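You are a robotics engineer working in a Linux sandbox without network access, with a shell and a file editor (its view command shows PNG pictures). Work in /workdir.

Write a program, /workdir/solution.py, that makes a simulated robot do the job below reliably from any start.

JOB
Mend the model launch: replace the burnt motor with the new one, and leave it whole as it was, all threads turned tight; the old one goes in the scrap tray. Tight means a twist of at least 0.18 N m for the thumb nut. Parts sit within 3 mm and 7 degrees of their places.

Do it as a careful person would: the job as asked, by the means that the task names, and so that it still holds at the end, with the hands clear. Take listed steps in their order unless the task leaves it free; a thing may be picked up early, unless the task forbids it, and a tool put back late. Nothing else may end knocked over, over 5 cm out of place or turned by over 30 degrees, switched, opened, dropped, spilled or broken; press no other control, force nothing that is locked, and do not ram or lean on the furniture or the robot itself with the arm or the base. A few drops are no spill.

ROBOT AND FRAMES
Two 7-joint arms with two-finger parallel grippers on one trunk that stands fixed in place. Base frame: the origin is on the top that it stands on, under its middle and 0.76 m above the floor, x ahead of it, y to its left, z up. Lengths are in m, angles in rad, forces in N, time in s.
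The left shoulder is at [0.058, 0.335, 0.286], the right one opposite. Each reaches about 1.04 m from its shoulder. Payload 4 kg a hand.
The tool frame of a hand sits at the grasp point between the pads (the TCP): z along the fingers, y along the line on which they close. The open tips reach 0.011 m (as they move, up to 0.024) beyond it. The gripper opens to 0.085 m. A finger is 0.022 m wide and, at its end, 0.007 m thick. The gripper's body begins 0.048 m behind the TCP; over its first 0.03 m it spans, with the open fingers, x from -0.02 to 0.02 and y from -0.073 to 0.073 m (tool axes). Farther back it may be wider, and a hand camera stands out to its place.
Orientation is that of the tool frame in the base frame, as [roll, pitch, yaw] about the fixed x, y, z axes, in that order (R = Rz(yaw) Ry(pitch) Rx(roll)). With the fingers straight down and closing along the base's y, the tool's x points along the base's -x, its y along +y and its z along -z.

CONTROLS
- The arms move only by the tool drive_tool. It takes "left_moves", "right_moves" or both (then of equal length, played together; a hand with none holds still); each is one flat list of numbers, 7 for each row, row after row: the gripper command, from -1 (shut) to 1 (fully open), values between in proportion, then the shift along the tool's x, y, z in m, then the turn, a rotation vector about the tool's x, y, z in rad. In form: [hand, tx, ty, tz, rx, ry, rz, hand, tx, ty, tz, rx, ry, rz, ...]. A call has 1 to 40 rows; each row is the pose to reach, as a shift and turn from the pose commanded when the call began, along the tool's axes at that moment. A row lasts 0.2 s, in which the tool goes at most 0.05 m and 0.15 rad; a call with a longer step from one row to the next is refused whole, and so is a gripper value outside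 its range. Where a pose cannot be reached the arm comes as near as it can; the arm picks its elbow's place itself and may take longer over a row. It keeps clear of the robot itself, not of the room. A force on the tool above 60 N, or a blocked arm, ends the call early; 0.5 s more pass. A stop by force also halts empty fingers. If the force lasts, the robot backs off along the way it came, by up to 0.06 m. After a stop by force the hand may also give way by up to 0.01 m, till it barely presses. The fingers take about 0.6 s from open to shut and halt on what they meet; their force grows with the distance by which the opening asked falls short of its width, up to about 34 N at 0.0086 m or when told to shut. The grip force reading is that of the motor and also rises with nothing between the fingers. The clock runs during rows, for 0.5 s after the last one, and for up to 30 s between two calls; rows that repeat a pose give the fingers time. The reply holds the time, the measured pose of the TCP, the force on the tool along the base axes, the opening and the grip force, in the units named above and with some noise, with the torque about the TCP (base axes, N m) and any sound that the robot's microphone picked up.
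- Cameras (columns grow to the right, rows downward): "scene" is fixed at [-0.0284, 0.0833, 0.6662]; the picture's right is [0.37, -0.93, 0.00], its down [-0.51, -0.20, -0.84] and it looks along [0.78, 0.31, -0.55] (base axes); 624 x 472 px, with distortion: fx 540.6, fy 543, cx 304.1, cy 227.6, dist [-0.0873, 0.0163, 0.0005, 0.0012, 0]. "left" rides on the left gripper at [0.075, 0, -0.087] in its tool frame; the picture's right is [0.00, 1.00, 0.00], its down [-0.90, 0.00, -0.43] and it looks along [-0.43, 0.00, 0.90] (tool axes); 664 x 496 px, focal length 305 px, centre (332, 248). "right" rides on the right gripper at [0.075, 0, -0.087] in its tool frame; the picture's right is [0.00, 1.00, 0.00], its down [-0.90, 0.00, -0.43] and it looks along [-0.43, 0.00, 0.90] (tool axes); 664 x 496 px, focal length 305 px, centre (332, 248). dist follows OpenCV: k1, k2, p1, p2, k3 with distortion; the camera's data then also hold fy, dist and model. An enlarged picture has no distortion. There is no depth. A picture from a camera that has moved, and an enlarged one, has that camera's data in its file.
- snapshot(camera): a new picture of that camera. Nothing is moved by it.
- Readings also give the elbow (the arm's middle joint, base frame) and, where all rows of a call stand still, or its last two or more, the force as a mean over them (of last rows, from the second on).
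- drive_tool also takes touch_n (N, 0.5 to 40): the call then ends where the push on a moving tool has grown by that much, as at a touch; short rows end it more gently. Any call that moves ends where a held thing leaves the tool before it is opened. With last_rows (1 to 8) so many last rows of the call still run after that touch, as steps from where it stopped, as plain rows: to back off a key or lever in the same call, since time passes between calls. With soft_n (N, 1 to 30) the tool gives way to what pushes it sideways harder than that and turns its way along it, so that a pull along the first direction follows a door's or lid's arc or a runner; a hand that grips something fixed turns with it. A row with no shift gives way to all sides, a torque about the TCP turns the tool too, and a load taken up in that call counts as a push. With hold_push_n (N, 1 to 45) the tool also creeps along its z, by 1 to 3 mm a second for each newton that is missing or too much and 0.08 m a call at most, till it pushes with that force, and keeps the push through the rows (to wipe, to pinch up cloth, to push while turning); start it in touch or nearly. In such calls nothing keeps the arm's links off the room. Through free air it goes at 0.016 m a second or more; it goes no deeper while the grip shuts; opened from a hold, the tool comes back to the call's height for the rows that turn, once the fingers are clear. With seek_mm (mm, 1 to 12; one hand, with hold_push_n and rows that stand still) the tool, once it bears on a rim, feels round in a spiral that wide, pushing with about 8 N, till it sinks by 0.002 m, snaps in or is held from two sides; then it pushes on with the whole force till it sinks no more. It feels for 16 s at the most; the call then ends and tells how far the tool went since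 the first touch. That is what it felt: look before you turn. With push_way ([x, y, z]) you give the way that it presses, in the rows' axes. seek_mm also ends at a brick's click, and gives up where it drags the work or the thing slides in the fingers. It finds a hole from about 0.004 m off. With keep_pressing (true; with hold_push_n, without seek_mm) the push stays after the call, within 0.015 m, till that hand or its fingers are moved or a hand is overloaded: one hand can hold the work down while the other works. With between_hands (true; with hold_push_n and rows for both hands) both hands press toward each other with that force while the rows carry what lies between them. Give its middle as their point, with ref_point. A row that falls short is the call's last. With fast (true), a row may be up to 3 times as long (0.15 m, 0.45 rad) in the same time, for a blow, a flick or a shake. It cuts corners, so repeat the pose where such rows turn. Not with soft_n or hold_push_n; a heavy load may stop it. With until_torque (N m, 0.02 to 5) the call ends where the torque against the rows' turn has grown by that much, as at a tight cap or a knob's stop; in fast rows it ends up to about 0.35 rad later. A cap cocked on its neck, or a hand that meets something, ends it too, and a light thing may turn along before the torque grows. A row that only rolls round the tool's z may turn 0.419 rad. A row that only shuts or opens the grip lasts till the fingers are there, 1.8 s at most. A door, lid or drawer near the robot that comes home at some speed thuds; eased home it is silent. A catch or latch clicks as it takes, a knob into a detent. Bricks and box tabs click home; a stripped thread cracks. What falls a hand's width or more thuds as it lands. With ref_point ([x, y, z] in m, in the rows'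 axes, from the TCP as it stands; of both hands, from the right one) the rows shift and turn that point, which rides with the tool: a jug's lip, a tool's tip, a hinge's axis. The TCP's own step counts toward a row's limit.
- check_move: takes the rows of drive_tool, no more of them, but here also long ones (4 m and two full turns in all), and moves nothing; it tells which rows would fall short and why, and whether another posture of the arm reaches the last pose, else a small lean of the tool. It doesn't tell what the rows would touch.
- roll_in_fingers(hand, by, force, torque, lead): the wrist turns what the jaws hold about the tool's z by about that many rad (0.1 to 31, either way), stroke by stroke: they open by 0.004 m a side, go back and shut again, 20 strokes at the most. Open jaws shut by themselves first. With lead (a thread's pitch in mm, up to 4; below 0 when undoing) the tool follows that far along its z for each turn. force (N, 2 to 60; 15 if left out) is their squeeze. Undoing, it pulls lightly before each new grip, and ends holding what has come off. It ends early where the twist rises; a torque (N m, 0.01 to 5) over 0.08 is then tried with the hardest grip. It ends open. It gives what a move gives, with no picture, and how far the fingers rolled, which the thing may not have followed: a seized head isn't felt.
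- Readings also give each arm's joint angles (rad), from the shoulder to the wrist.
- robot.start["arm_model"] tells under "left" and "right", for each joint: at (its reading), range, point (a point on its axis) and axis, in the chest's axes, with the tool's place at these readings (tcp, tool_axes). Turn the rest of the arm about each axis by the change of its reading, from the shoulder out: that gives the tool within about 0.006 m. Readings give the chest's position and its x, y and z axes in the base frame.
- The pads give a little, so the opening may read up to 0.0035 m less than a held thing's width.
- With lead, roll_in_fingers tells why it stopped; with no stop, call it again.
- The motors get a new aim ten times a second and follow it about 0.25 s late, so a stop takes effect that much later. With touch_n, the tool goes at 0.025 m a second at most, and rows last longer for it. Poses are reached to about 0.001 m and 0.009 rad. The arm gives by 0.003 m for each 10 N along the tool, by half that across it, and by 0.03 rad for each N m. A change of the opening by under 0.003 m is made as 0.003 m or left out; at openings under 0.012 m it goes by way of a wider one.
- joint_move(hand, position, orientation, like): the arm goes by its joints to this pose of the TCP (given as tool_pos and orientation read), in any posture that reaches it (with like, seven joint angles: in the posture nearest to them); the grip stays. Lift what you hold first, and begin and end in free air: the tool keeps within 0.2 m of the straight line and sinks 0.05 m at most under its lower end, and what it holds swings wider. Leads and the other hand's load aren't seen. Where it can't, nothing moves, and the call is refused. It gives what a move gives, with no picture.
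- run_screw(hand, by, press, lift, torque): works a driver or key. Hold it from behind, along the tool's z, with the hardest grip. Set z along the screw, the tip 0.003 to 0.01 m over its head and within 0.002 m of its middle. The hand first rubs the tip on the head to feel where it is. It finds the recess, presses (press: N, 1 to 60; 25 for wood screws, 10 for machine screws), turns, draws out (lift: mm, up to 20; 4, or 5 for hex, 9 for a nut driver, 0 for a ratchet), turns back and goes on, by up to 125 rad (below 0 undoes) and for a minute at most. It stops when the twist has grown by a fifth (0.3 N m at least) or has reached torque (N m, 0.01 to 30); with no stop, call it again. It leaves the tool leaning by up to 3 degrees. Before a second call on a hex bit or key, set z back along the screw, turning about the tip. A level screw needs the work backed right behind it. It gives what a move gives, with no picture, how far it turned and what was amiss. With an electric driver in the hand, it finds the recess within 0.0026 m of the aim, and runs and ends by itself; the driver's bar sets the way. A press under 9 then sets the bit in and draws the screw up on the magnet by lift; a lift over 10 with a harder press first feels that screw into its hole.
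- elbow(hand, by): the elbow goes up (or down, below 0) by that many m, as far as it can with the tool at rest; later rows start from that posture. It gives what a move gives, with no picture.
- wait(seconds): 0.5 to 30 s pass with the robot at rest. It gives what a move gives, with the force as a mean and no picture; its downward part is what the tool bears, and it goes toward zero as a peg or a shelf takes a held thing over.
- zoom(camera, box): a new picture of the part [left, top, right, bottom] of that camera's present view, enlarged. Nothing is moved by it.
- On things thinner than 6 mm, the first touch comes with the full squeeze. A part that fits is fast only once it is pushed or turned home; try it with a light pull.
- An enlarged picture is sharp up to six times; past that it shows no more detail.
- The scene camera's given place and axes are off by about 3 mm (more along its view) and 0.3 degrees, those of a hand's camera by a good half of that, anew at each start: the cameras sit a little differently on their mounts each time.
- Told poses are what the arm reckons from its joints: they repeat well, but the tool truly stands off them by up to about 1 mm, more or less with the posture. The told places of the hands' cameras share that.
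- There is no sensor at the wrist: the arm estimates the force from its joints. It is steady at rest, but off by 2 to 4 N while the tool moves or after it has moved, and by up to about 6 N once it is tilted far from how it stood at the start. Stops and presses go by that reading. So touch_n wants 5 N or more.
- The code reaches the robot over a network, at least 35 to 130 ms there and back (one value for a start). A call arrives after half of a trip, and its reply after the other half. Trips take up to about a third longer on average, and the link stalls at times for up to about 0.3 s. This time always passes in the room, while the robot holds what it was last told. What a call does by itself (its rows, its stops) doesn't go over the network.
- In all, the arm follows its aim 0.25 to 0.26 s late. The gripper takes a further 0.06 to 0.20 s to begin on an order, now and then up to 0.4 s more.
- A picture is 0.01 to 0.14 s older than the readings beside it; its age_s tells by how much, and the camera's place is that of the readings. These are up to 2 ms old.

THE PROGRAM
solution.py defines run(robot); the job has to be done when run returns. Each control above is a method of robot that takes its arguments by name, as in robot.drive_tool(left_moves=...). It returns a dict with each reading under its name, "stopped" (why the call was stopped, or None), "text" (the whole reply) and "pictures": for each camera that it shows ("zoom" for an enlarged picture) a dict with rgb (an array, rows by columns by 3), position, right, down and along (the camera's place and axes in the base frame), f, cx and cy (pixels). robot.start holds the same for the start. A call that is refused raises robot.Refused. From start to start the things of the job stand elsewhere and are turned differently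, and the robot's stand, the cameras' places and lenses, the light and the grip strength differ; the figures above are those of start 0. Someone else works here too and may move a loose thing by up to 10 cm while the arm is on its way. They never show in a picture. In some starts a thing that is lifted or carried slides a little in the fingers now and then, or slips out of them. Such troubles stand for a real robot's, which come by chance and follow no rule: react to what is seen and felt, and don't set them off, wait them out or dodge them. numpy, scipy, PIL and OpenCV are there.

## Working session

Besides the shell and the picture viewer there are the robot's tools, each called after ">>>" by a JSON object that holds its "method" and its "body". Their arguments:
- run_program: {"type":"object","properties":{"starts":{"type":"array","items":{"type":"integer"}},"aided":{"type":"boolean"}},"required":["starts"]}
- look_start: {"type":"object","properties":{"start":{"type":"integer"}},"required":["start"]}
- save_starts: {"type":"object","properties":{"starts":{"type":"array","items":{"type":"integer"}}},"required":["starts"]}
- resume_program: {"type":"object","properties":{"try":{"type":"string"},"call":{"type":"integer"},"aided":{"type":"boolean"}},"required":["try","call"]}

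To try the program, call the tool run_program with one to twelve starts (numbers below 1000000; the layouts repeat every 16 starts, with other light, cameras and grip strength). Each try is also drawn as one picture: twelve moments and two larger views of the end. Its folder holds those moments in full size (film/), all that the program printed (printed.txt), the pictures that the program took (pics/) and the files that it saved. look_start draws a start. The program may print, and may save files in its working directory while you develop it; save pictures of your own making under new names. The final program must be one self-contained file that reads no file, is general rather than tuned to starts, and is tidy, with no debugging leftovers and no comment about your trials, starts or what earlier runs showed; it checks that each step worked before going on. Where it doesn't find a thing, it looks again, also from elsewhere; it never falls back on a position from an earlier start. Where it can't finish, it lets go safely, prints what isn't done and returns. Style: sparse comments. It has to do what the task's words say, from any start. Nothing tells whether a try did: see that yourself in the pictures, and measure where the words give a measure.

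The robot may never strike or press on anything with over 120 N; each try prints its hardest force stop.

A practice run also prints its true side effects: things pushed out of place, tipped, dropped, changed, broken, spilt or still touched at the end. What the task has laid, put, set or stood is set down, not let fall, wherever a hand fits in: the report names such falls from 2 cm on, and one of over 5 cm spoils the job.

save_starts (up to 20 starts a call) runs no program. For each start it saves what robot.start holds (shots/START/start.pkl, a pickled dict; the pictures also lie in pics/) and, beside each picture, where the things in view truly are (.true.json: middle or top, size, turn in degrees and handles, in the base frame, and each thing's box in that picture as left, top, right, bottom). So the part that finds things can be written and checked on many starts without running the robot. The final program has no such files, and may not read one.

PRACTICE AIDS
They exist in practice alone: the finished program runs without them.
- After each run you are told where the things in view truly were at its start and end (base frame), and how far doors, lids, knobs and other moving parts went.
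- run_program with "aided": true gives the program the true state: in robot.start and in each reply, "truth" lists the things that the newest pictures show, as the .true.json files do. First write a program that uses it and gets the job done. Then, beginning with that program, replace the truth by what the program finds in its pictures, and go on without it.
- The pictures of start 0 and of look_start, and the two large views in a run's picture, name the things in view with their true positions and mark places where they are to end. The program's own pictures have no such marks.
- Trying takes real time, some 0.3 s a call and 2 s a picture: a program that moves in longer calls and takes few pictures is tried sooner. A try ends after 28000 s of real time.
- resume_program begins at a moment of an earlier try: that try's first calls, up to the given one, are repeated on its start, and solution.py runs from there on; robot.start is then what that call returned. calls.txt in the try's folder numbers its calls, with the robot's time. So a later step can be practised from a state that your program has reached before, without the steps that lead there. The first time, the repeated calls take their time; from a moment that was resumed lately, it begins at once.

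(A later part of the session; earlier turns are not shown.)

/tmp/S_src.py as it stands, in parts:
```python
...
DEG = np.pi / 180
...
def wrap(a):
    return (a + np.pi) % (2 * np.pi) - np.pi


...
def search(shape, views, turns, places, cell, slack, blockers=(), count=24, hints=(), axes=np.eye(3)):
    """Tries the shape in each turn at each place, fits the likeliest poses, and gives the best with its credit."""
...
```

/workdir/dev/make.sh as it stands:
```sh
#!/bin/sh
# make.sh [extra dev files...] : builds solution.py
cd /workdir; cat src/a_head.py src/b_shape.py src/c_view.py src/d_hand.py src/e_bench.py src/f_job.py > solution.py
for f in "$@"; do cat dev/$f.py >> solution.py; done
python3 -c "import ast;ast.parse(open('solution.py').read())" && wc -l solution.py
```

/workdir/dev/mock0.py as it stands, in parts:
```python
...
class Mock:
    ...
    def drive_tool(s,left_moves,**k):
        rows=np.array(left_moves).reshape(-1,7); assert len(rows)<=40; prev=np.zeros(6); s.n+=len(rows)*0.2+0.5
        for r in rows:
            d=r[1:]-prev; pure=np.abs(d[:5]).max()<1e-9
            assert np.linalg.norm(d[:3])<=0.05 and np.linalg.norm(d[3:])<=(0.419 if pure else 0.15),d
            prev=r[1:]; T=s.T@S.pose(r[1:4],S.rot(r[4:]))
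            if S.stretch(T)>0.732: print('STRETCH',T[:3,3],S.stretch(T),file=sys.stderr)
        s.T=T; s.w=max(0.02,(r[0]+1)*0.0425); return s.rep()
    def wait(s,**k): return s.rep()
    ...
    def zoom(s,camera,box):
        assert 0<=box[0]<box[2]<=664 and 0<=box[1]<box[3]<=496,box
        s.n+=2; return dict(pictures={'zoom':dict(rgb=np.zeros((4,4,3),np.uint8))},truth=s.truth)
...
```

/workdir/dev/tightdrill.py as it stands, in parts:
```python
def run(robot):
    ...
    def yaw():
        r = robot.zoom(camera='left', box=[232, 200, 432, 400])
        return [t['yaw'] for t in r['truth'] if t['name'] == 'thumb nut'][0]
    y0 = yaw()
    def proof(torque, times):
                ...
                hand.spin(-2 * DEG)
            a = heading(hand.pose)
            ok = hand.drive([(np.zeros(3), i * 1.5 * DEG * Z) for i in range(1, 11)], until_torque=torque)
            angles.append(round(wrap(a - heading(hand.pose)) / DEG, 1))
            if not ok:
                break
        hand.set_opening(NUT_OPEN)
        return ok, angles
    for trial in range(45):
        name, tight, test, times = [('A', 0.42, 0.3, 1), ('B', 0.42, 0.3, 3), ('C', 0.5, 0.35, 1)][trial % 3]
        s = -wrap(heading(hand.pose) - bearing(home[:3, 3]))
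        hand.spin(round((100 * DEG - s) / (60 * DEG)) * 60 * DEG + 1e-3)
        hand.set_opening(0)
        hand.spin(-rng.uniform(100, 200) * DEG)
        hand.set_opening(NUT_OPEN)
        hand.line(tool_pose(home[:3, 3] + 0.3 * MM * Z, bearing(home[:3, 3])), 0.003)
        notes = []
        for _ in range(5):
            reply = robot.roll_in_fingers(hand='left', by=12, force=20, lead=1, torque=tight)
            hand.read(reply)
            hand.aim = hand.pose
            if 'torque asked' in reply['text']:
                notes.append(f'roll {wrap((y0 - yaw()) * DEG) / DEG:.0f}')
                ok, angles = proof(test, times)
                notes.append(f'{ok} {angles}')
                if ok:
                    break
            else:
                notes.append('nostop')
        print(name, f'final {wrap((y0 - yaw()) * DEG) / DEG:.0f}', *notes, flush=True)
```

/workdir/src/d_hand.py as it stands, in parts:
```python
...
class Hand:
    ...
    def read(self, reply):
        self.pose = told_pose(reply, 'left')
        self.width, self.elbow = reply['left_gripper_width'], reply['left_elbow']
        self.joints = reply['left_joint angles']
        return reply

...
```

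View /tmp/s262.png

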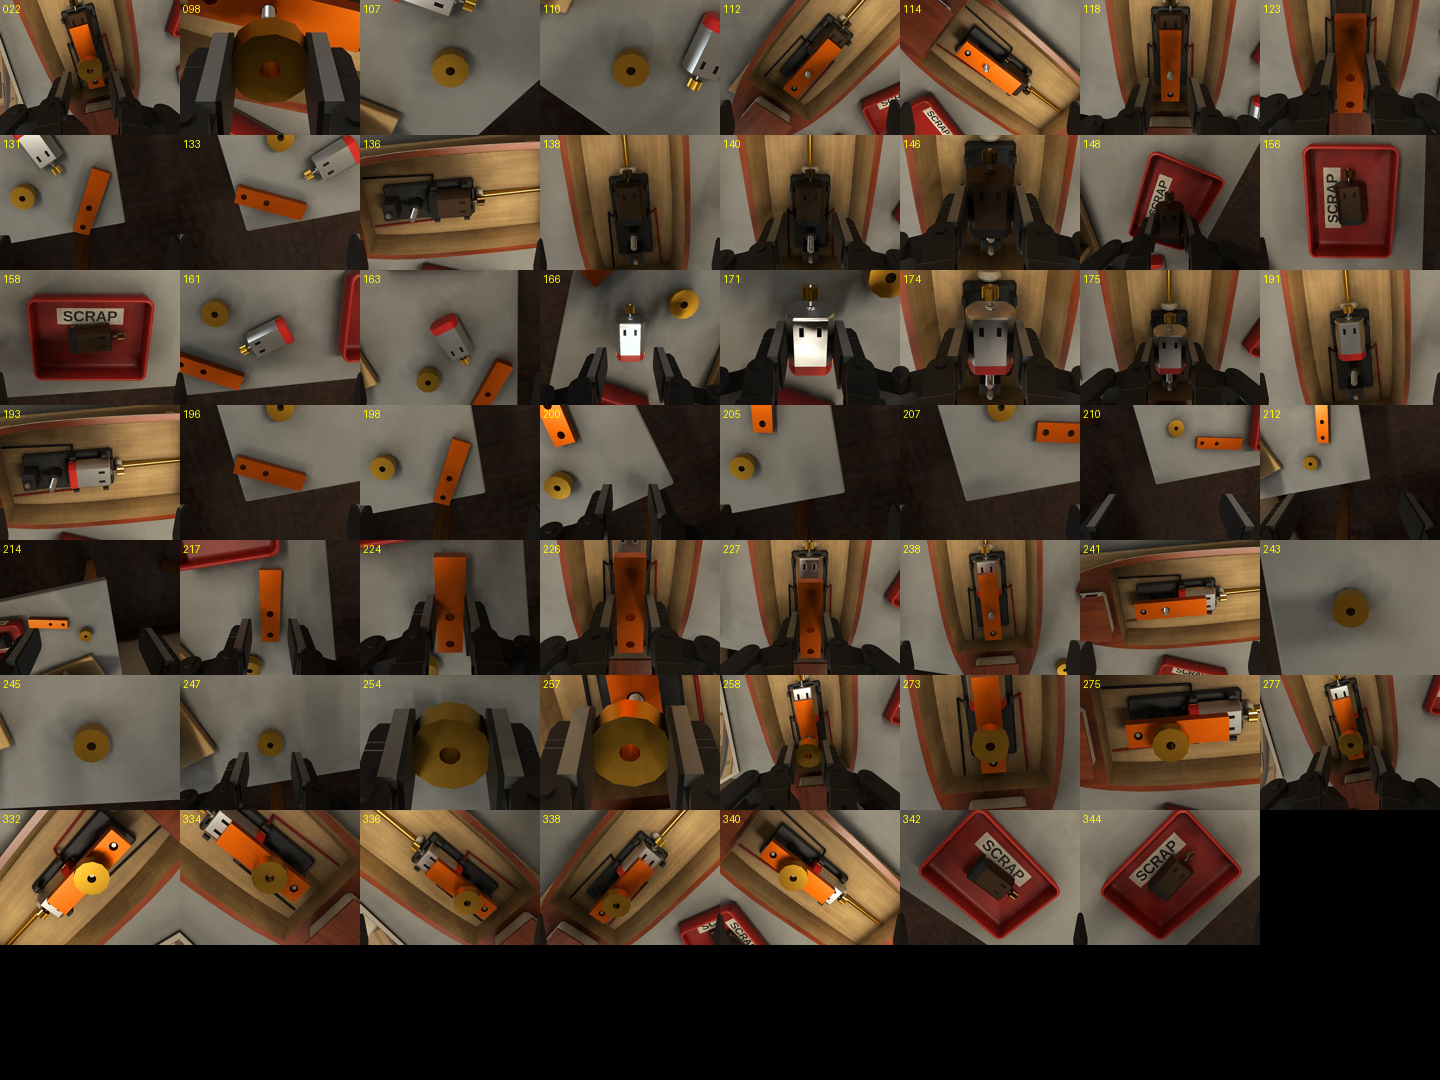

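>>> {"method": "resume_program", "body": {"try": "067_start261", "call": 226, "aided": false}}

```text
start 261: the program ran to its end; ended at 876 s after 313 calls; force stops 0; side effects: ln nut is still touched; picture: runs/068_start261/film.png
truly, at the start (base frame, m): launch hull middle [0.732, 0.474, 0.03], turned -4.0 degrees; new motor middle [0.62, 0.332, -0.008], turned -64.0 degrees; motor clamp middle [0.721, 0.474, 0.062], turned -4.0 degrees; thumb nut middle [0.716, 0.475, 0.075], turned -4.0 degrees; burnt motor middle [0.759, 0.472, 0.045], turned -4.0 degrees; scrap tray top [0.747, 0.33, -0.016], turned -178.0 degrees; launch leaflet middle [0.744, 0.757, 0.113], turned -1.0 degrees
truly, at the end (base frame, m): launch hull middle [0.732, 0.474, 0.03], turned -4.0 degrees; new motor middle [0.759, 0.472, 0.045], turned -4.0 degrees; motor clamp middle [0.721, 0.474, 0.062], turned -3.0 degrees; thumb nut middle [0.716, 0.475, 0.075], turned -22.0 degrees; burnt motor middle [0.755, 0.33, -0.004], turned -4.0 degrees; scrap tray top [0.747, 0.33, -0.016], turned -178.0 degrees; scrap tray middle [0.747, 0.33, -0.006], turned -178.0 degrees; launch leaflet middle [0.744, 0.757, 0.113], turned -1.0 degrees; green lead middle [0.994, 0.493, -0.018]; green plug middle [0.994, 0.31, -0.014], turned -180.0 degrees; green plug middle [0.994, 0.676, -0.014], turned 0.0 degrees; blue plug middle [1.107, 0.382, -0.014], turned 90.0 degrees; yellow plug middle [1.104, 0.327, -0.014], turned 90.0 degrees
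back  angle [ 2.54  5.24  8.35 11.48 14.43 17.49 20.45 23.53 26.58 29.59 32.61 35.57 38.57]
back  torque [-0.29 -0.46 -0.36 -0.27 -0.27 -0.24 -0.2  -0.22 -0.13 -0.15 -0.14 -0.1  -0.07]
forth angle [ 0.91  3.97  6.77  9.77 12.5  15.6  18.35 21.42 24.3  27.24 30.24 33.17 36.14]
forth torque [0.44 0.45 0.37 0.33 0.31 0.22 0.21 0.19 0.18 0.13 0.07 0.12 0.09]
sd 0.08170394842222588
```

>>> {"method": "resume_program", "body": {"try": "067_start264", "call": 282, "aided": false}}

```text
start 264: the program ran to its end; ended at 906 s after 313 calls; force stops 0; side effects: ln nut is still touched; picture: runs/069_start264/film.png
truly, at the start (base frame, m): launch hull middle [0.74, 0.468, 0.03], turned -7.0 degrees; new motor middle [0.664, 0.3, -0.008], turned 8.0 degrees; motor clamp middle [0.729, 0.47, 0.062], turned -7.0 degrees; thumb nut middle [0.724, 0.47, 0.075], turned -7.0 degrees; burnt motor middle [0.767, 0.465, 0.045], turned -7.0 degrees; scrap tray top [0.821, 0.284, -0.016], turned -155.0 degrees
truly, at the end (base frame, m): launch hull middle [0.739, 0.467, 0.03], turned -18.0 degrees; new motor middle [0.765, 0.459, 0.045], turned -18.0 degrees; motor clamp middle [0.729, 0.47, 0.062], turned -17.0 degrees; thumb nut middle [0.724, 0.472, 0.075], turned -61.0 degrees; burnt motor middle [0.829, 0.283, -0.004], turned -7.0 degrees; scrap tray top [0.821, 0.284, -0.016], turned -155.0 degrees; scrap tray middle [0.821, 0.284, -0.006], turned -155.0 degrees; launch leaflet middle [0.809, 0.749, 0.113], turned 1.0 degrees; green lead middle [1.044, 0.443, -0.018]; green plug middle [1.044, 0.626, -0.014], turned 0.0 degrees; green plug middle [1.044, 0.26, -0.014], turned -180.0 degrees
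back  angle [ 2.34  5.19  8.31 11.37 14.37 17.32 20.4  23.41 26.44 29.5  32.46 35.49 38.48]
back  torque [-0.34 -0.39 -0.38 -0.32 -0.3  -0.26 -0.27 -0.22 -0.21 -0.18 -0.16 -0.12 -0.12]
forth angle [ 0.76  3.66  6.66  9.49 12.48 15.44 18.3  21.27 24.15 27.05 30.09 32.98 36.  ]
forth torque [0.3  0.31 0.32 0.24 0.24 0.21 0.16 0.13 0.13 0.11 0.1  0.09 0.06]
sd 0.07280614301895202
```

```bash
cd /workdir && dev/make.sh && cmp solution.py runs/067_start267/solution.py && echo "solution.py is the tested final version"; grep -c "truth\|pickle\|_log\|open(\|DRILL" solution.py
```

```text
1716 solution.py
solution.py is the tested final version
0
```

```bash
cd /workdir && cat > dev/measure_over.py <<'E'
import numpy as np
def run(robot):
    def yaws():
        r = robot.zoom(camera='left', box=[132, 150, 532, 450])
        return {t['name']: t['yaw'] for t in r['truth'] if t['name'] in ('thumb nut', 'launch hull')}
    print(yaws(), robot.wait(seconds=1)['left_force'])
    r = robot.drive_tool(left_moves=[-1, 0, 0, 0, 0, 0, 0])
    print('shut', r['left_force'], r['left_grasp_force'], r['left_tool_pos'])
    y0 = r['left_orientation'][2]
    for i in range(10):
        r = robot.drive_tool(left_moves=[-1, 0, 0, 0, 0, 0, 0.026, -1, 0, 0, 0, 0, 0, 0.052])
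        print(f"{np.degrees(r['left_orientation'][2] - y0):.0f} T {r['left_ft_torque'][2]:.2f} w {r['left_gripper_width']*1e3:.1f}", r['left_force'], r['left_tool_pos'], yaws())
E
cp dev/measure_over.py solution.py
```

```text
(no output)
```

>>> {"method": "resume_program", "body": {"try": "067_start264", "call": 282, "aided": true}}

```text
start 264: the program ran to its end; ended at 681 s after 23 calls; force stops 0; side effects: ln nut is still touched; picture: runs/070_start264/film.png
truly, at the start (base frame, m): launch hull middle [0.74, 0.468, 0.03], turned -7.0 degrees; new motor middle [0.664, 0.3, -0.008], turned 8.0 degrees; motor clamp middle [0.729, 0.47, 0.062], turned -7.0 degrees; thumb nut middle [0.724, 0.47, 0.075], turned -7.0 degrees; burnt motor middle [0.767, 0.465, 0.045], turned -7.0 degrees; scrap tray top [0.821, 0.284, -0.016], turned -155.0 degrees
truly, at the end (base frame, m): launch hull middle [0.74, 0.469, 0.03], turned -8.0 degrees; new motor middle [0.767, 0.465, 0.045], turned -8.0 degrees; motor clamp middle [0.729, 0.47, 0.062], turned -7.0 degrees; thumb nut middle [0.724, 0.471, 0.075], turned -69.0 degrees; burnt motor middle [0.829, 0.283, -0.004], turned -7.0 degrees; scrap tray top [0.821, 0.284, -0.016], turned -155.0 degrees; scrap tray middle [0.821, 0.284, -0.006], turned -155.0 degrees; launch leaflet middle [0.809, 0.749, 0.113], turned 1.0 degrees; green lead middle [1.044, 0.443, -0.018]; green plug middle [1.044, 0.626, -0.014], turned 0.0 degrees; green plug middle [1.044, 0.26, -0.014], turned -180.0 degrees
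{'launch hull': -8.0, 'thumb nut': -62.0} [-1.3, 0.2, -0.2]
shut [-1.1, 0.6, 0.0] 35.8 [0.7237, 0.4709, 0.0936]
-2 T 0.36 w 25.3 [-0.3, -0.8, 0.2] [0.7238, 0.471, 0.0935] {'launch hull': -8.0, 'thumb nut': -63.0}
-5 T 0.46 w 25.3 [0.5, -0.7, -0.3] [0.7239, 0.471, 0.0935] {'launch hull': -8.0, 'thumb nut': -65.0}
-8 T 0.49 w 25.3 [-0.1, -1.1, 0.2] [0.7239, 0.4709, 0.0935] {'launch hull': -8.0, 'thumb nut': -67.0}
-11 T 0.41 w 25.5 [-0.8, -0.5, -0.2] [0.7239, 0.4709, 0.0933] {'launch hull': -8.0, 'thumb nut': -68.0}
-14 T 0.33 w 26.0 [-1.1, 0.6, 0.2] [0.724, 0.4709, 0.0929] {'launch hull': -8.0, 'thumb nut': -68.0}
-17 T 0.24 w 26.5 [0.4, 0.3, -2.0] [0.7239, 0.4709, 0.0926] {'launch hull': -8.0, 'thumb nut': -69.0}
-20 T 0.30 w 26.5 [-0.3, -0.4, -2.3] [0.7237, 0.471, 0.0924] {'launch hull': -8.0, 'thumb nut': -69.0}
-23 T 0.28 w 26.7 [0.4, -0.5, -2.3] [0.7232, 0.471, 0.0924] {'launch hull': -8.0, 'thumb nut': -69.0}
-26 T 0.20 w 26.7 [-0.8, -1.6, -2.4] [0.7229, 0.4711, 0.0923] {'launch hull': -8.0, 'thumb nut': -69.0}
-30 T 0.15 w 26.7 [-1.4, 1.6, -1.9] [0.7232, 0.4711, 0.0922] {'launch hull': -8.0, 'thumb nut': -69.0}
```

>>> {"method": "resume_program", "body": {"try": "067_start261", "call": 226, "aided": true}}

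```text
start 261: the program ran to its end; ended at 627 s after 23 calls; force stops 0; side effects: ln nut is still touched; picture: runs/071_start261/film.png
truly, at the start (base frame, m): launch hull middle [0.732, 0.474, 0.03], turned -4.0 degrees; new motor middle [0.62, 0.332, -0.008], turned -64.0 degrees; motor clamp middle [0.721, 0.474, 0.062], turned -4.0 degrees; thumb nut middle [0.716, 0.475, 0.075], turned -4.0 degrees; burnt motor middle [0.759, 0.472, 0.045], turned -4.0 degrees; scrap tray top [0.747, 0.33, -0.016], turned -178.0 degrees; launch leaflet middle [0.744, 0.757, 0.113], turned -1.0 degrees
truly, at the end (base frame, m): launch hull middle [0.732, 0.473, 0.03], turned -4.0 degrees; new motor middle [0.76, 0.472, 0.045], turned -4.0 degrees; motor clamp middle [0.721, 0.474, 0.062], turned -3.0 degrees; thumb nut middle [0.716, 0.474, 0.075], turned -31.0 degrees; burnt motor middle [0.755, 0.33, -0.004], turned -4.0 degrees; scrap tray top [0.747, 0.33, -0.016], turned -178.0 degrees; scrap tray middle [0.747, 0.33, -0.006], turned -178.0 degrees; launch leaflet middle [0.744, 0.757, 0.113], turned -1.0 degrees; green lead middle [0.994, 0.493, -0.018]; green plug middle [0.994, 0.31, -0.014], turned -180.0 degrees; green plug middle [0.994, 0.676, -0.014], turned 0.0 degrees; blue plug middle [1.107, 0.382, -0.014], turned 90.0 degrees; yellow plug middle [1.104, 0.327, -0.014], turned 90.0 degrees
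{'launch hull': -4.0, 'thumb nut': -25.0} [-0.9, 1.7, 0.6]
shut [-1.0, 1.8, 0.7] 38.8 [0.7161, 0.4749, 0.0966]
-2 T 0.63 w 25.2 [0.1, 1.5, -0.6] [0.7161, 0.4752, 0.0965] {'launch hull': -4.0, 'thumb nut': -25.0}
-5 T 0.62 w 25.2 [0.3, 2.1, -0.3] [0.7162, 0.4753, 0.0965] {'launch hull': -4.0, 'thumb nut': -28.0}
-8 T 0.58 w 25.5 [1.6, 2.7, 0.9] [0.7162, 0.4754, 0.0965] {'launch hull': -4.0, 'thumb nut': -29.0}
-11 T 0.47 w 26.0 [-0.9, 2.9, 1.3] [0.7163, 0.4749, 0.0965] {'launch hull': -4.0, 'thumb nut': -29.0}
-14 T 0.51 w 26.3 [-0.1, 1.3, 1.3] [0.7163, 0.4749, 0.0964] {'launch hull': -4.0, 'thumb nut': -30.0}
-17 T 0.49 w 26.3 [-0.4, 1.3, 0.0] [0.7163, 0.4749, 0.0964] {'launch hull': -4.0, 'thumb nut': -30.0}
-20 T 0.19 w 26.9 [-1.1, 0.7, -0.3] [0.7164, 0.4751, 0.0964] {'launch hull': -4.0, 'thumb nut': -31.0}
-23 T 0.25 w 26.9 [-1.7, 1.3, 1.4] [0.7165, 0.4749, 0.0963] {'launch hull': -4.0, 'thumb nut': -31.0}
-26 T 0.09 w 26.9 [2.1, 2.0, -0.3] [0.7166, 0.4752, 0.0963] {'launch hull': -4.0, 'thumb nut': -31.0}
-29 T 0.08 w 26.9 [1.1, 1.0, 0.0] [0.7164, 0.4747, 0.0963] {'launch hull': -4.0, 'thumb nut': -31.0}
```

>>> {"method": "resume_program", "body": {"try": "052_start246", "call": 269, "aided": true}}

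```text
start 246: the program ran to its end; ended at 612 s after 23 calls; force stops 0; side effects: ln nut is still touched; picture: runs/072_start246/film.png
truly, at the start (base frame, m): launch hull middle [0.699, 0.459, 0.03], turned 15.0 degrees; new motor middle [0.612, 0.268, -0.008], turned -159.0 degrees; motor clamp middle [0.688, 0.456, 0.062], turned 15.0 degrees; thumb nut middle [0.683, 0.454, 0.075], turned 15.0 degrees; burnt motor middle [0.725, 0.466, 0.045], turned 15.0 degrees; scrap tray top [0.754, 0.28, -0.016], turned -5.0 degrees
truly, at the end (base frame, m): launch hull middle [0.698, 0.459, 0.03], turned 15.0 degrees; new motor middle [0.724, 0.466, 0.045], turned 15.0 degrees; motor clamp middle [0.688, 0.456, 0.062], turned 15.0 degrees; thumb nut middle [0.683, 0.454, 0.075], turned -141.0 degrees; burnt motor middle [0.762, 0.28, -0.004], turned 1.0 degrees; scrap tray top [0.754, 0.28, -0.016], turned -5.0 degrees; scrap tray middle [0.754, 0.28, -0.006], turned -5.0 degrees; launch leaflet middle [0.736, 0.705, 0.113], turned 3.0 degrees; green lead middle [0.994, 0.443, -0.018]; green plug middle [0.994, 0.626, -0.014], turned 0.0 degrees; green plug middle [0.994, 0.26, -0.014], turned -180.0 degrees
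{'launch hull': 15.0, 'thumb nut': -121.0} [-1.3, -1.1, -0.8]
shut [-1.1, -1.2, -0.8] 42.3 [0.6826, 0.4541, 0.0944]
-2 T 0.48 w 25.2 [-0.2, -1.1, -0.9] [0.6826, 0.4541, 0.0944] {'launch hull': 15.0, 'thumb nut': -123.0}
-5 T 0.57 w 25.2 [0.6, -1.2, -1.4] [0.6826, 0.4541, 0.0944] {'launch hull': 15.0, 'thumb nut': -125.0}
-8 T 0.67 w 25.2 [1.8, -1.8, -1.3] [0.6825, 0.4542, 0.0944] {'launch hull': 15.0, 'thumb nut': -128.0}
-11 T 0.56 w 25.2 [2.5, -1.6, -0.9] [0.6825, 0.4542, 0.0944] {'launch hull': 15.0, 'thumb nut': -130.0}
-14 T 0.55 w 25.2 [0.9, -1.9, -0.8] [0.6825, 0.4542, 0.0944] {'launch hull': 15.0, 'thumb nut': -133.0}
-17 T 0.63 w 25.2 [1.2, -2.2, -0.6] [0.6825, 0.4543, 0.0944] {'launch hull': 15.0, 'thumb nut': -136.0}
-20 T 0.77 w 25.2 [-0.4, -0.9, 1.2] [0.6824, 0.4543, 0.0944] {'launch hull': 15.0, 'thumb nut': -138.0}
-23 T 0.70 w 25.6 [0.7, -0.9, -0.3] [0.6823, 0.4544, 0.0943] {'launch hull': 15.0, 'thumb nut': -140.0}
-26 T 0.72 w 26.0 [0.1, -1.2, -0.9] [0.6822, 0.4544, 0.0943] {'launch hull': 15.0, 'thumb nut': -140.0}
-29 T 0.59 w 26.5 [0.5, -1.5, -1.0] [0.6823, 0.4545, 0.0943] {'launch hull': 15.0, 'thumb nut': -141.0}
```

```bash
cd /workdir && dev/make.sh && cmp solution.py runs/067_start267/solution.py && echo restored
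```

```text
1716 solution.py
restored
```

```bash
cd /workdir && python3 - <<'E'
import glob,re,collections
import numpy as np
G={}
for f in glob.glob('runs/*/readings.txt'):
    s=int(re.findall(r'start(\d+)',f)[0]); g=[]
    for l in open(f):
        m=re.search(r' w([\d.]+) g([\d.]+) ',l)
        if m and 0.0235<float(m[1])<0.0258: g.append(float(m[2]))
    if len(g)>5: G[s]=(np.percentile(g,90),f.split('/')[1])
v=sorted((round(float(a),1),s,r) for s,(a,r) in G.items())
print(len(v)); print(v[:14]); print(np.percentile([a for a,_,_ in v],[0,10,25,50,75,100]))
E
```

```text
85
[(17.8, 123, '017_start123'), (18.4, 182, '032_start182'), (20.1, 134, '018_start134'), (20.5, 132, '018_start132'), (21.4, 120, '017_start120'), (21.9, 230, '051_start230'), (25.9, 129, '018_start129'), (29.3, 142, '018_start142'), (29.6, 115, '016_start115'), (29.6, 227, '041_start227'), (30.1, 150, '026_start150'), (30.9, 203, '029_start203'), (31.1, 130, '018_start130'), (31.4, 181, '032_start181')]
[17.8 29.6 33.9 38.  41.  45.1]
```

```bash
cd /workdir && python3 - <<'E'
import glob,re
import numpy as np
G={}
for f in glob.glob('runs/*/readings.txt'):
    s=int(re.findall(r'start(\d+)',f)[0]); g=[]
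    for l in open(f):
        m=re.search(r' w([\d.]+) g([\d.]+) ',l)
        if m and 0.0235<float(m[1])<0.0258: g.append(float(m[2]))
    if len(g)>5 and 'roll_in' in open(f).read(): G[s]=max(G.get(s,(0,)),(max(g),f.split('/')[1]))
v=sorted((round(float(a),1),s,r) for s,(a,r) in G.items())
print(len(v)); print(v[:14]); print(np.percentile([a for a,_,_ in v],[0,10,25,50,75,100]))
for a,s,r in v[:5]:
    L=[l.split() for l in open(f'runs/{r}/calls.txt') if l[0].isdigit()]
    k=max(i for i,l in enumerate(L) if l[3]=='roll_in_fingers')
    print(r,a,[(l[0],l[1],l[3][:4]) for l in L[k:k+5]])
E
```

```text
77
[(30.0, 115, '016_start115'), (30.2, 227, '041_start227'), (30.4, 150, '026_start150'), (31.0, 203, '029_start203'), (31.3, 130, '018_start130'), (31.3, 230, '042_start230'), (32.1, 172, '031_start172'), (32.5, 181, '032_start181'), (32.9, 221, '041_start221'), (33.0, 223, '051_start223'), (33.3, 122, '017_start122'), (33.4, 235, '051_start235'), (34.2, 127, '017_start127'), (34.3, 157, '027_start157')]
[30.   32.74 35.5  39.6  41.5  45.4 ]
016_start115 30.0 [('245', '589.6', 'roll'), ('246', '590.4', 'driv'), ('247', '591.7', 'driv'), ('248', '593.1', 'driv'), ('249', '594.4', 'driv')]
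041_start227 30.2 [('269', '575.1', 'roll'), ('270', '576.5', 'driv'), ('271', '577.5', 'driv'), ('272', '578.6', 'driv'), ('273', '579.9', 'driv')]
026_start150 30.4 [('482', '1061.4', 'roll'), ('483', '1062.5', 'driv'), ('484', '1063.5', 'driv'), ('485', '1064.5', 'driv'), ('486', '1065.8', 'driv')]
029_start203 31.0 [('484', '1121.4', 'roll'), ('485', '1122.6', 'driv'), ('486', '1123.7', 'driv'), ('487', '1124.7', 'driv'), ('488', '1126.0', 'driv')]
018_start130 31.3 [('442', '880.7', 'roll'), ('443', '881.7', 'driv'), ('444', '882.8', 'driv'), ('445', '883.9', 'driv'), ('446', '885.2', 'driv')]
```

```bash
cd /workdir && python3 - <<'E'
s=open('dev/tightdrill.py').read()
s=s.replace("""        return [t['yaw'] for t in r['truth'] if t['name'] == 'thumb nut'][0]
""","""        t = {t['name']: t['yaw'] for t in r['truth']}
        seen['boat'] = t.get('launch hull')
        return t['thumb nut'] - seen['boat']
    seen = {}
""")
s=s.replace("for trial in range(45):","for trial in range(30):")
s=s.replace("[('A', 0.42, 0.3, 1), ('B', 0.42, 0.3, 3), ('C', 0.5, 0.35, 1)]","[('A', 0.42, 0.3, 1), ('D', 0.46, 0.3, 1), ('C', 0.5, 0.35, 1)]")
s=s.replace("notes.append(f'roll {wrap((y0 - yaw()) * DEG) / DEG:.0f}')","notes.append(f'roll {wrap((y0 - yaw()) * DEG) / DEG:.0f} ' + ' '.join(l for l in reply['text'].split('\\n') if l.startswith(('fingers rolled', 'strokes'))))")
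s=s.replace("*notes, flush=True)","*notes, 'boat', seen['boat'], flush=True)")
open('dev/tightdrill.py','w').write(s)
E
dev/make.sh tightdrill
```

```text
1764 solution.py
```

>>> {"method": "resume_program", "body": {"try": "041_start227", "call": 272, "aided": true}}

```text
start 227: the program crashed; ended at 579 s after 1 calls; force stops 0; side effects: none; picture: runs/073_start227/film.png
truly, at the start (base frame, m): launch hull middle [0.701, 0.458, 0.03], turned -7.0 degrees; new motor middle [0.689, 0.306, -0.008], turned -126.0 degrees; motor clamp middle [0.69, 0.459, 0.062], turned -7.0 degrees; thumb nut middle [0.685, 0.46, 0.075], turned -7.0 degrees; burnt motor middle [0.729, 0.454, 0.045], turned -7.0 degrees; scrap tray top [0.836, 0.274, -0.016], turned -10.0 degrees
truly, at the end (base frame, m): launch hull middle [0.701, 0.458, 0.03], turned -7.0 degrees; new motor middle [0.728, 0.455, 0.045], turned -8.0 degrees; motor clamp middle [0.69, 0.46, 0.062], turned -7.0 degrees; thumb nut middle [0.685, 0.46, 0.075], turned -25.0 degrees; burnt motor middle [0.844, 0.273, -0.004], turned -7.0 degrees; scrap tray top [0.836, 0.274, -0.016], turned -10.0 degrees; launch leaflet middle [0.747, 0.679, 0.113], turned -2.0 degrees; scrap tray middle [0.836, 0.274, -0.006], turned -10.0 degrees; green lead middle [0.994, 0.443, -0.018]; green plug middle [0.994, 0.626, -0.014], turned 0.0 degrees; green plug middle [0.994, 0.26, -0.014], turned -180.0 degrees
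Traceback (most recent call last):
  File "solution.py", line 1729, in run
    y0 = yaw()
  File "solution.py", line 1725, in yaw
    t = {t['name']: t['yaw'] for t in r['truth']}
                    ~^^^^^^^
KeyError: 'yaw'
```

>>> {"method": "resume_program", "body": {"try": "067_start264", "call": 282, "aided": true}}

```text
start 264: the program crashed; ended at 667 s after 1 calls; force stops 0; side effects: none; picture: runs/074_start264/film.png
truly, at the start (base frame, m): launch hull middle [0.74, 0.468, 0.03], turned -7.0 degrees; new motor middle [0.664, 0.3, -0.008], turned 8.0 degrees; motor clamp middle [0.729, 0.47, 0.062], turned -7.0 degrees; thumb nut middle [0.724, 0.47, 0.075], turned -7.0 degrees; burnt motor middle [0.767, 0.465, 0.045], turned -7.0 degrees; scrap tray top [0.821, 0.284, -0.016], turned -155.0 degrees
truly, at the end (base frame, m): launch hull middle [0.74, 0.469, 0.03], turned -8.0 degrees; new motor middle [0.767, 0.465, 0.045], turned -8.0 degrees; motor clamp middle [0.729, 0.47, 0.062], turned -7.0 degrees; thumb nut middle [0.724, 0.471, 0.075], turned -62.0 degrees; burnt motor middle [0.829, 0.283, -0.004], turned -7.0 degrees; scrap tray top [0.821, 0.284, -0.016], turned -155.0 degrees; scrap tray middle [0.821, 0.284, -0.006], turned -155.0 degrees; launch leaflet middle [0.809, 0.749, 0.113], turned 1.0 degrees; green lead middle [1.044, 0.443, -0.018]; green plug middle [1.044, 0.626, -0.014], turned 0.0 degrees; green plug middle [1.044, 0.26, -0.014], turned -180.0 degrees
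Traceback (most recent call last):
  File "solution.py", line 1729, in run
    y0 = yaw()
  File "solution.py", line 1725, in yaw
    t = {t['name']: t['yaw'] for t in r['truth']}
                    ~^^^^^^^
KeyError: 'yaw'
```

```bash
cd /workdir && dev/make.sh && cmp solution.py runs/067_start267/solution.py && echo restored
```

```text
1716 solution.py
restored
```

```bash
cd /workdir && sed -i "s/t = {t\['name'\]: t\['yaw'\] for t in r\['truth'\]}/t = {t['name']: t.get('yaw') for t in r['truth']}/; s/box=\[232, 200, 432, 400\]/box=[132, 150, 532, 450]/" dev/tightdrill.py && dev/make.sh tightdrill
```

```text
1764 solution.py
```

>>> {"method": "resume_program", "body": {"try": "041_start227", "call": 272, "aided": true}}

```text
start 227: the program ran to its end; ended at 1596 s after 332 calls; force stops 0; side effects: none; picture: runs/075_start227/film.png
truly, at the start (base frame, m): launch hull middle [0.701, 0.458, 0.03], turned -7.0 degrees; new motor middle [0.689, 0.306, -0.008], turned -126.0 degrees; motor clamp middle [0.69, 0.459, 0.062], turned -7.0 degrees; thumb nut middle [0.685, 0.46, 0.075], turned -7.0 degrees; burnt motor middle [0.729, 0.454, 0.045], turned -7.0 degrees; scrap tray top [0.836, 0.274, -0.016], turned -10.0 degrees
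truly, at the end (base frame, m): launch hull middle [0.7, 0.457, 0.03], turned -7.0 degrees; new motor middle [0.727, 0.454, 0.045], turned -7.0 degrees; motor clamp middle [0.689, 0.459, 0.062], turned -6.0 degrees; thumb nut middle [0.684, 0.459, 0.075], turned -33.0 degrees; burnt motor middle [0.844, 0.273, -0.004], turned -7.0 degrees; scrap tray top [0.836, 0.274, -0.016], turned -10.0 degrees; launch leaflet middle [0.747, 0.679, 0.113], turned -2.0 degrees; scrap tray middle [0.836, 0.274, -0.006], turned -10.0 degrees; green lead middle [0.994, 0.443, -0.018]; green plug middle [0.994, 0.626, -0.014], turned 0.0 degrees; green plug middle [0.994, 0.26, -0.014], turned -180.0 degrees
A final 0 roll 0 fingers rolled: 2.601 strokes: 3 True [1.1] boat -7.0
D final 5 roll 5 fingers rolled: 3.176 strokes: 4 True [1.0] boat -7.0
C final 5 roll 5 fingers rolled: 1.833 strokes: 3 True [1.0] boat -7.0
A final 4 roll 4 fingers rolled: 3.176 strokes: 4 True [1.1] boat -7.0
D final 0 roll 0 fingers rolled: 1.553 strokes: 3 True [0.9] boat -7.0
C final 6 roll 6 fingers rolled: 2.601 strokes: 3 True [1.0] boat -7.0
A final -1 roll 0 fingers rolled: 3.176 strokes: 4 True [0.9] boat -7.0
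D final -7 roll -8 fingers rolled: 1.798 strokes: 3 True [14.3] boat -7.0
C final 11 roll 11 fingers rolled: 8.343 strokes: 5 True [0.4] boat -7.0
A final 5 roll 5 fingers rolled: 1.833 strokes: 3 True [1.0] boat -7.0
D final 2 roll 2 fingers rolled: 2.601 strokes: 3 True [0.9] boat -7.0
C final 5 roll 5 fingers rolled: 2.601 strokes: 3 True [0.9] boat -7.0
A final -3 roll -3 fingers rolled: 2.758 strokes: 3 True [0.9] boat -7.0
D final 6 roll 5 fingers rolled: 3.194 strokes: 4 True [0.3] boat -7.0
C final 5 roll 5 fingers rolled: 1.833 strokes: 4 True [1.6] boat -7.0
A final 2 roll 2 fingers rolled: 2.409 strokes: 3 True [0.7] boat -7.0
D final 11 roll 10 fingers rolled: 5.114 strokes: 4 True [0.3] boat -7.0
C final 7 nostop roll 7 fingers rolled: 0.785 strokes: 2 True [1.6] boat -7.0
A final -4 roll -4 fingers rolled: 1.693 strokes: 3 True [1.1] boat -7.0
D final 4 roll 4 fingers rolled: 2.758 strokes: 3 True [0.2] boat -7.0
C final 7 roll 7 fingers rolled: 3.194 strokes: 4 True [0.6] boat -7.0
A final 1 roll 1 fingers rolled: 1.833 strokes: 3 True [0.9] boat -7.0
D final 2 roll 2 fingers rolled: 2.601 strokes: 3 True [1.0] boat -7.0
C final 9 roll 9 fingers rolled: 3.299 strokes: 4 True [0.5] boat -7.0
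A final 4 roll 4 fingers rolled: 3.281 strokes: 4 True [0.9] boat -7.0
D final 3 roll 3 fingers rolled: 2.601 strokes: 3 True [1.1] boat -7.0
C final 4 roll 4 fingers rolled: 2.601 strokes: 3 True [1.5] boat -7.0
A final -3 roll -3 fingers rolled: 2.74 strokes: 3 True [1.0] boat -7.0
D final 1 roll 1 fingers rolled: 2.74 strokes: 3 True [1.1] boat -7.0
C final 8 roll 8 fingers rolled: 3.176 strokes: 4 True [1.1] boat -7.0
```

>>> {"method": "resume_program", "body": {"try": "067_start264", "call": 282, "aided": true}}

```text
start 264: the program ran to its end; ended at 1675 s after 331 calls; force stops 0; side effects: none; picture: runs/076_start264/film.png
truly, at the start (base frame, m): launch hull middle [0.74, 0.468, 0.03], turned -7.0 degrees; new motor middle [0.664, 0.3, -0.008], turned 8.0 degrees; motor clamp middle [0.729, 0.47, 0.062], turned -7.0 degrees; thumb nut middle [0.724, 0.47, 0.075], turned -7.0 degrees; burnt motor middle [0.767, 0.465, 0.045], turned -7.0 degrees; scrap tray top [0.821, 0.284, -0.016], turned -155.0 degrees
truly, at the end (base frame, m): launch hull middle [0.739, 0.467, 0.03], turned -7.0 degrees; new motor middle [0.766, 0.464, 0.045], turned -7.0 degrees; motor clamp middle [0.728, 0.469, 0.062], turned -6.0 degrees; thumb nut middle [0.723, 0.469, 0.075], turned -62.0 degrees; burnt motor middle [0.829, 0.283, -0.004], turned -7.0 degrees; scrap tray top [0.821, 0.284, -0.016], turned -155.0 degrees; scrap tray middle [0.821, 0.284, -0.006], turned -155.0 degrees; launch leaflet middle [0.809, 0.749, 0.113], turned 1.0 degrees; green lead middle [1.044, 0.443, -0.018]; green plug middle [1.044, 0.626, -0.014], turned 0.0 degrees; green plug middle [1.044, 0.26, -0.014], turned -180.0 degrees
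A final -6 roll -6 fingers rolled: 2.391 strokes: 3 True [1.0] boat -8.0
D final -4 roll -4 fingers rolled: 3.892 strokes: 5 True [0.7] boat -8.0
C final 9 roll 9 fingers rolled: 1.92 strokes: 3 True [0.3] boat -7.0
A final -3 roll -3 fingers rolled: 3.002 strokes: 4 True [1.3] boat -7.0
D final 5 roll 5 fingers rolled: 1.833 strokes: 3 True [0.3] boat -7.0
C final 3 roll 3 fingers rolled: 2.251 strokes: 3 True [0.8] boat -7.0
A final -6 roll -6 fingers rolled: 2.845 strokes: 4 True [1.1] boat -7.0
D final -2 roll -2 fingers rolled: 2.391 strokes: 3 True [0.4] boat -7.0
C final 3 roll 3 fingers rolled: 2.845 strokes: 4 True [1.0] boat -7.0
A final 7 roll 7 fingers rolled: 1.937 strokes: 3 True [0.5] boat -7.0
D final -2 roll -2 fingers rolled: 2.845 strokes: 4 True [1.8] boat -7.0
C final 4 roll 4 fingers rolled: 1.99 strokes: 4 True [0.8] boat -7.0
A final -7 roll -7 fingers rolled: 2.234 strokes: 3 True [1.0] boat -7.0
D final -3 roll -3 fingers rolled: 2.827 strokes: 4 True [1.0] boat -7.0
C final 7 roll 7 fingers rolled: 1.833 strokes: 3 True [0.5] boat -7.0
A final -1 roll -1 fingers rolled: 2.007 strokes: 4 True [1.0] boat -7.0
D final -1 roll -1 fingers rolled: 2.391 strokes: 3 True [0.9] boat -7.0
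C final -1 roll -1 fingers rolled: 2.234 strokes: 3 True [1.3] boat -7.0
A final -7 roll -7 fingers rolled: 2.042 strokes: 3 True [1.4] boat -7.0
D final 5 roll 5 fingers rolled: 1.763 strokes: 3 True [0.5] boat -7.0
C final 5 roll 5 fingers rolled: 2.845 strokes: 4 True [0.7] boat -7.0
A final -1 roll -1 fingers rolled: 2.531 strokes: 3 True [1.4] boat -7.0
D final 3 roll 3 fingers rolled: 2.234 strokes: 3 True [0.9] boat -7.0
C final 6 roll 5 fingers rolled: 4.154 strokes: 4 True [0.3] boat -7.0
A final -4 roll -4 fingers rolled: 3.002 strokes: 4 True [1.0] boat -7.0
D final -3 roll -3 fingers rolled: 2.234 strokes: 3 True [0.9] boat -7.0
C final 3 roll 3 fingers rolled: 2.845 strokes: 4 True [0.8] boat -7.0
A final 4 roll 4 fingers rolled: 1.85 strokes: 3 True [0.9] boat -7.0
D final 4 roll 4 fingers rolled: 1.833 strokes: 4 True [0.8] boat -7.0
C final 1 roll 1 fingers rolled: 2.845 strokes: 5 True [0.9] boat -7.0
```

```bash
cd /workdir && dev/make.sh && cmp solution.py runs/067_start267/solution.py && echo restored
```

```text
1716 solution.py
restored
```

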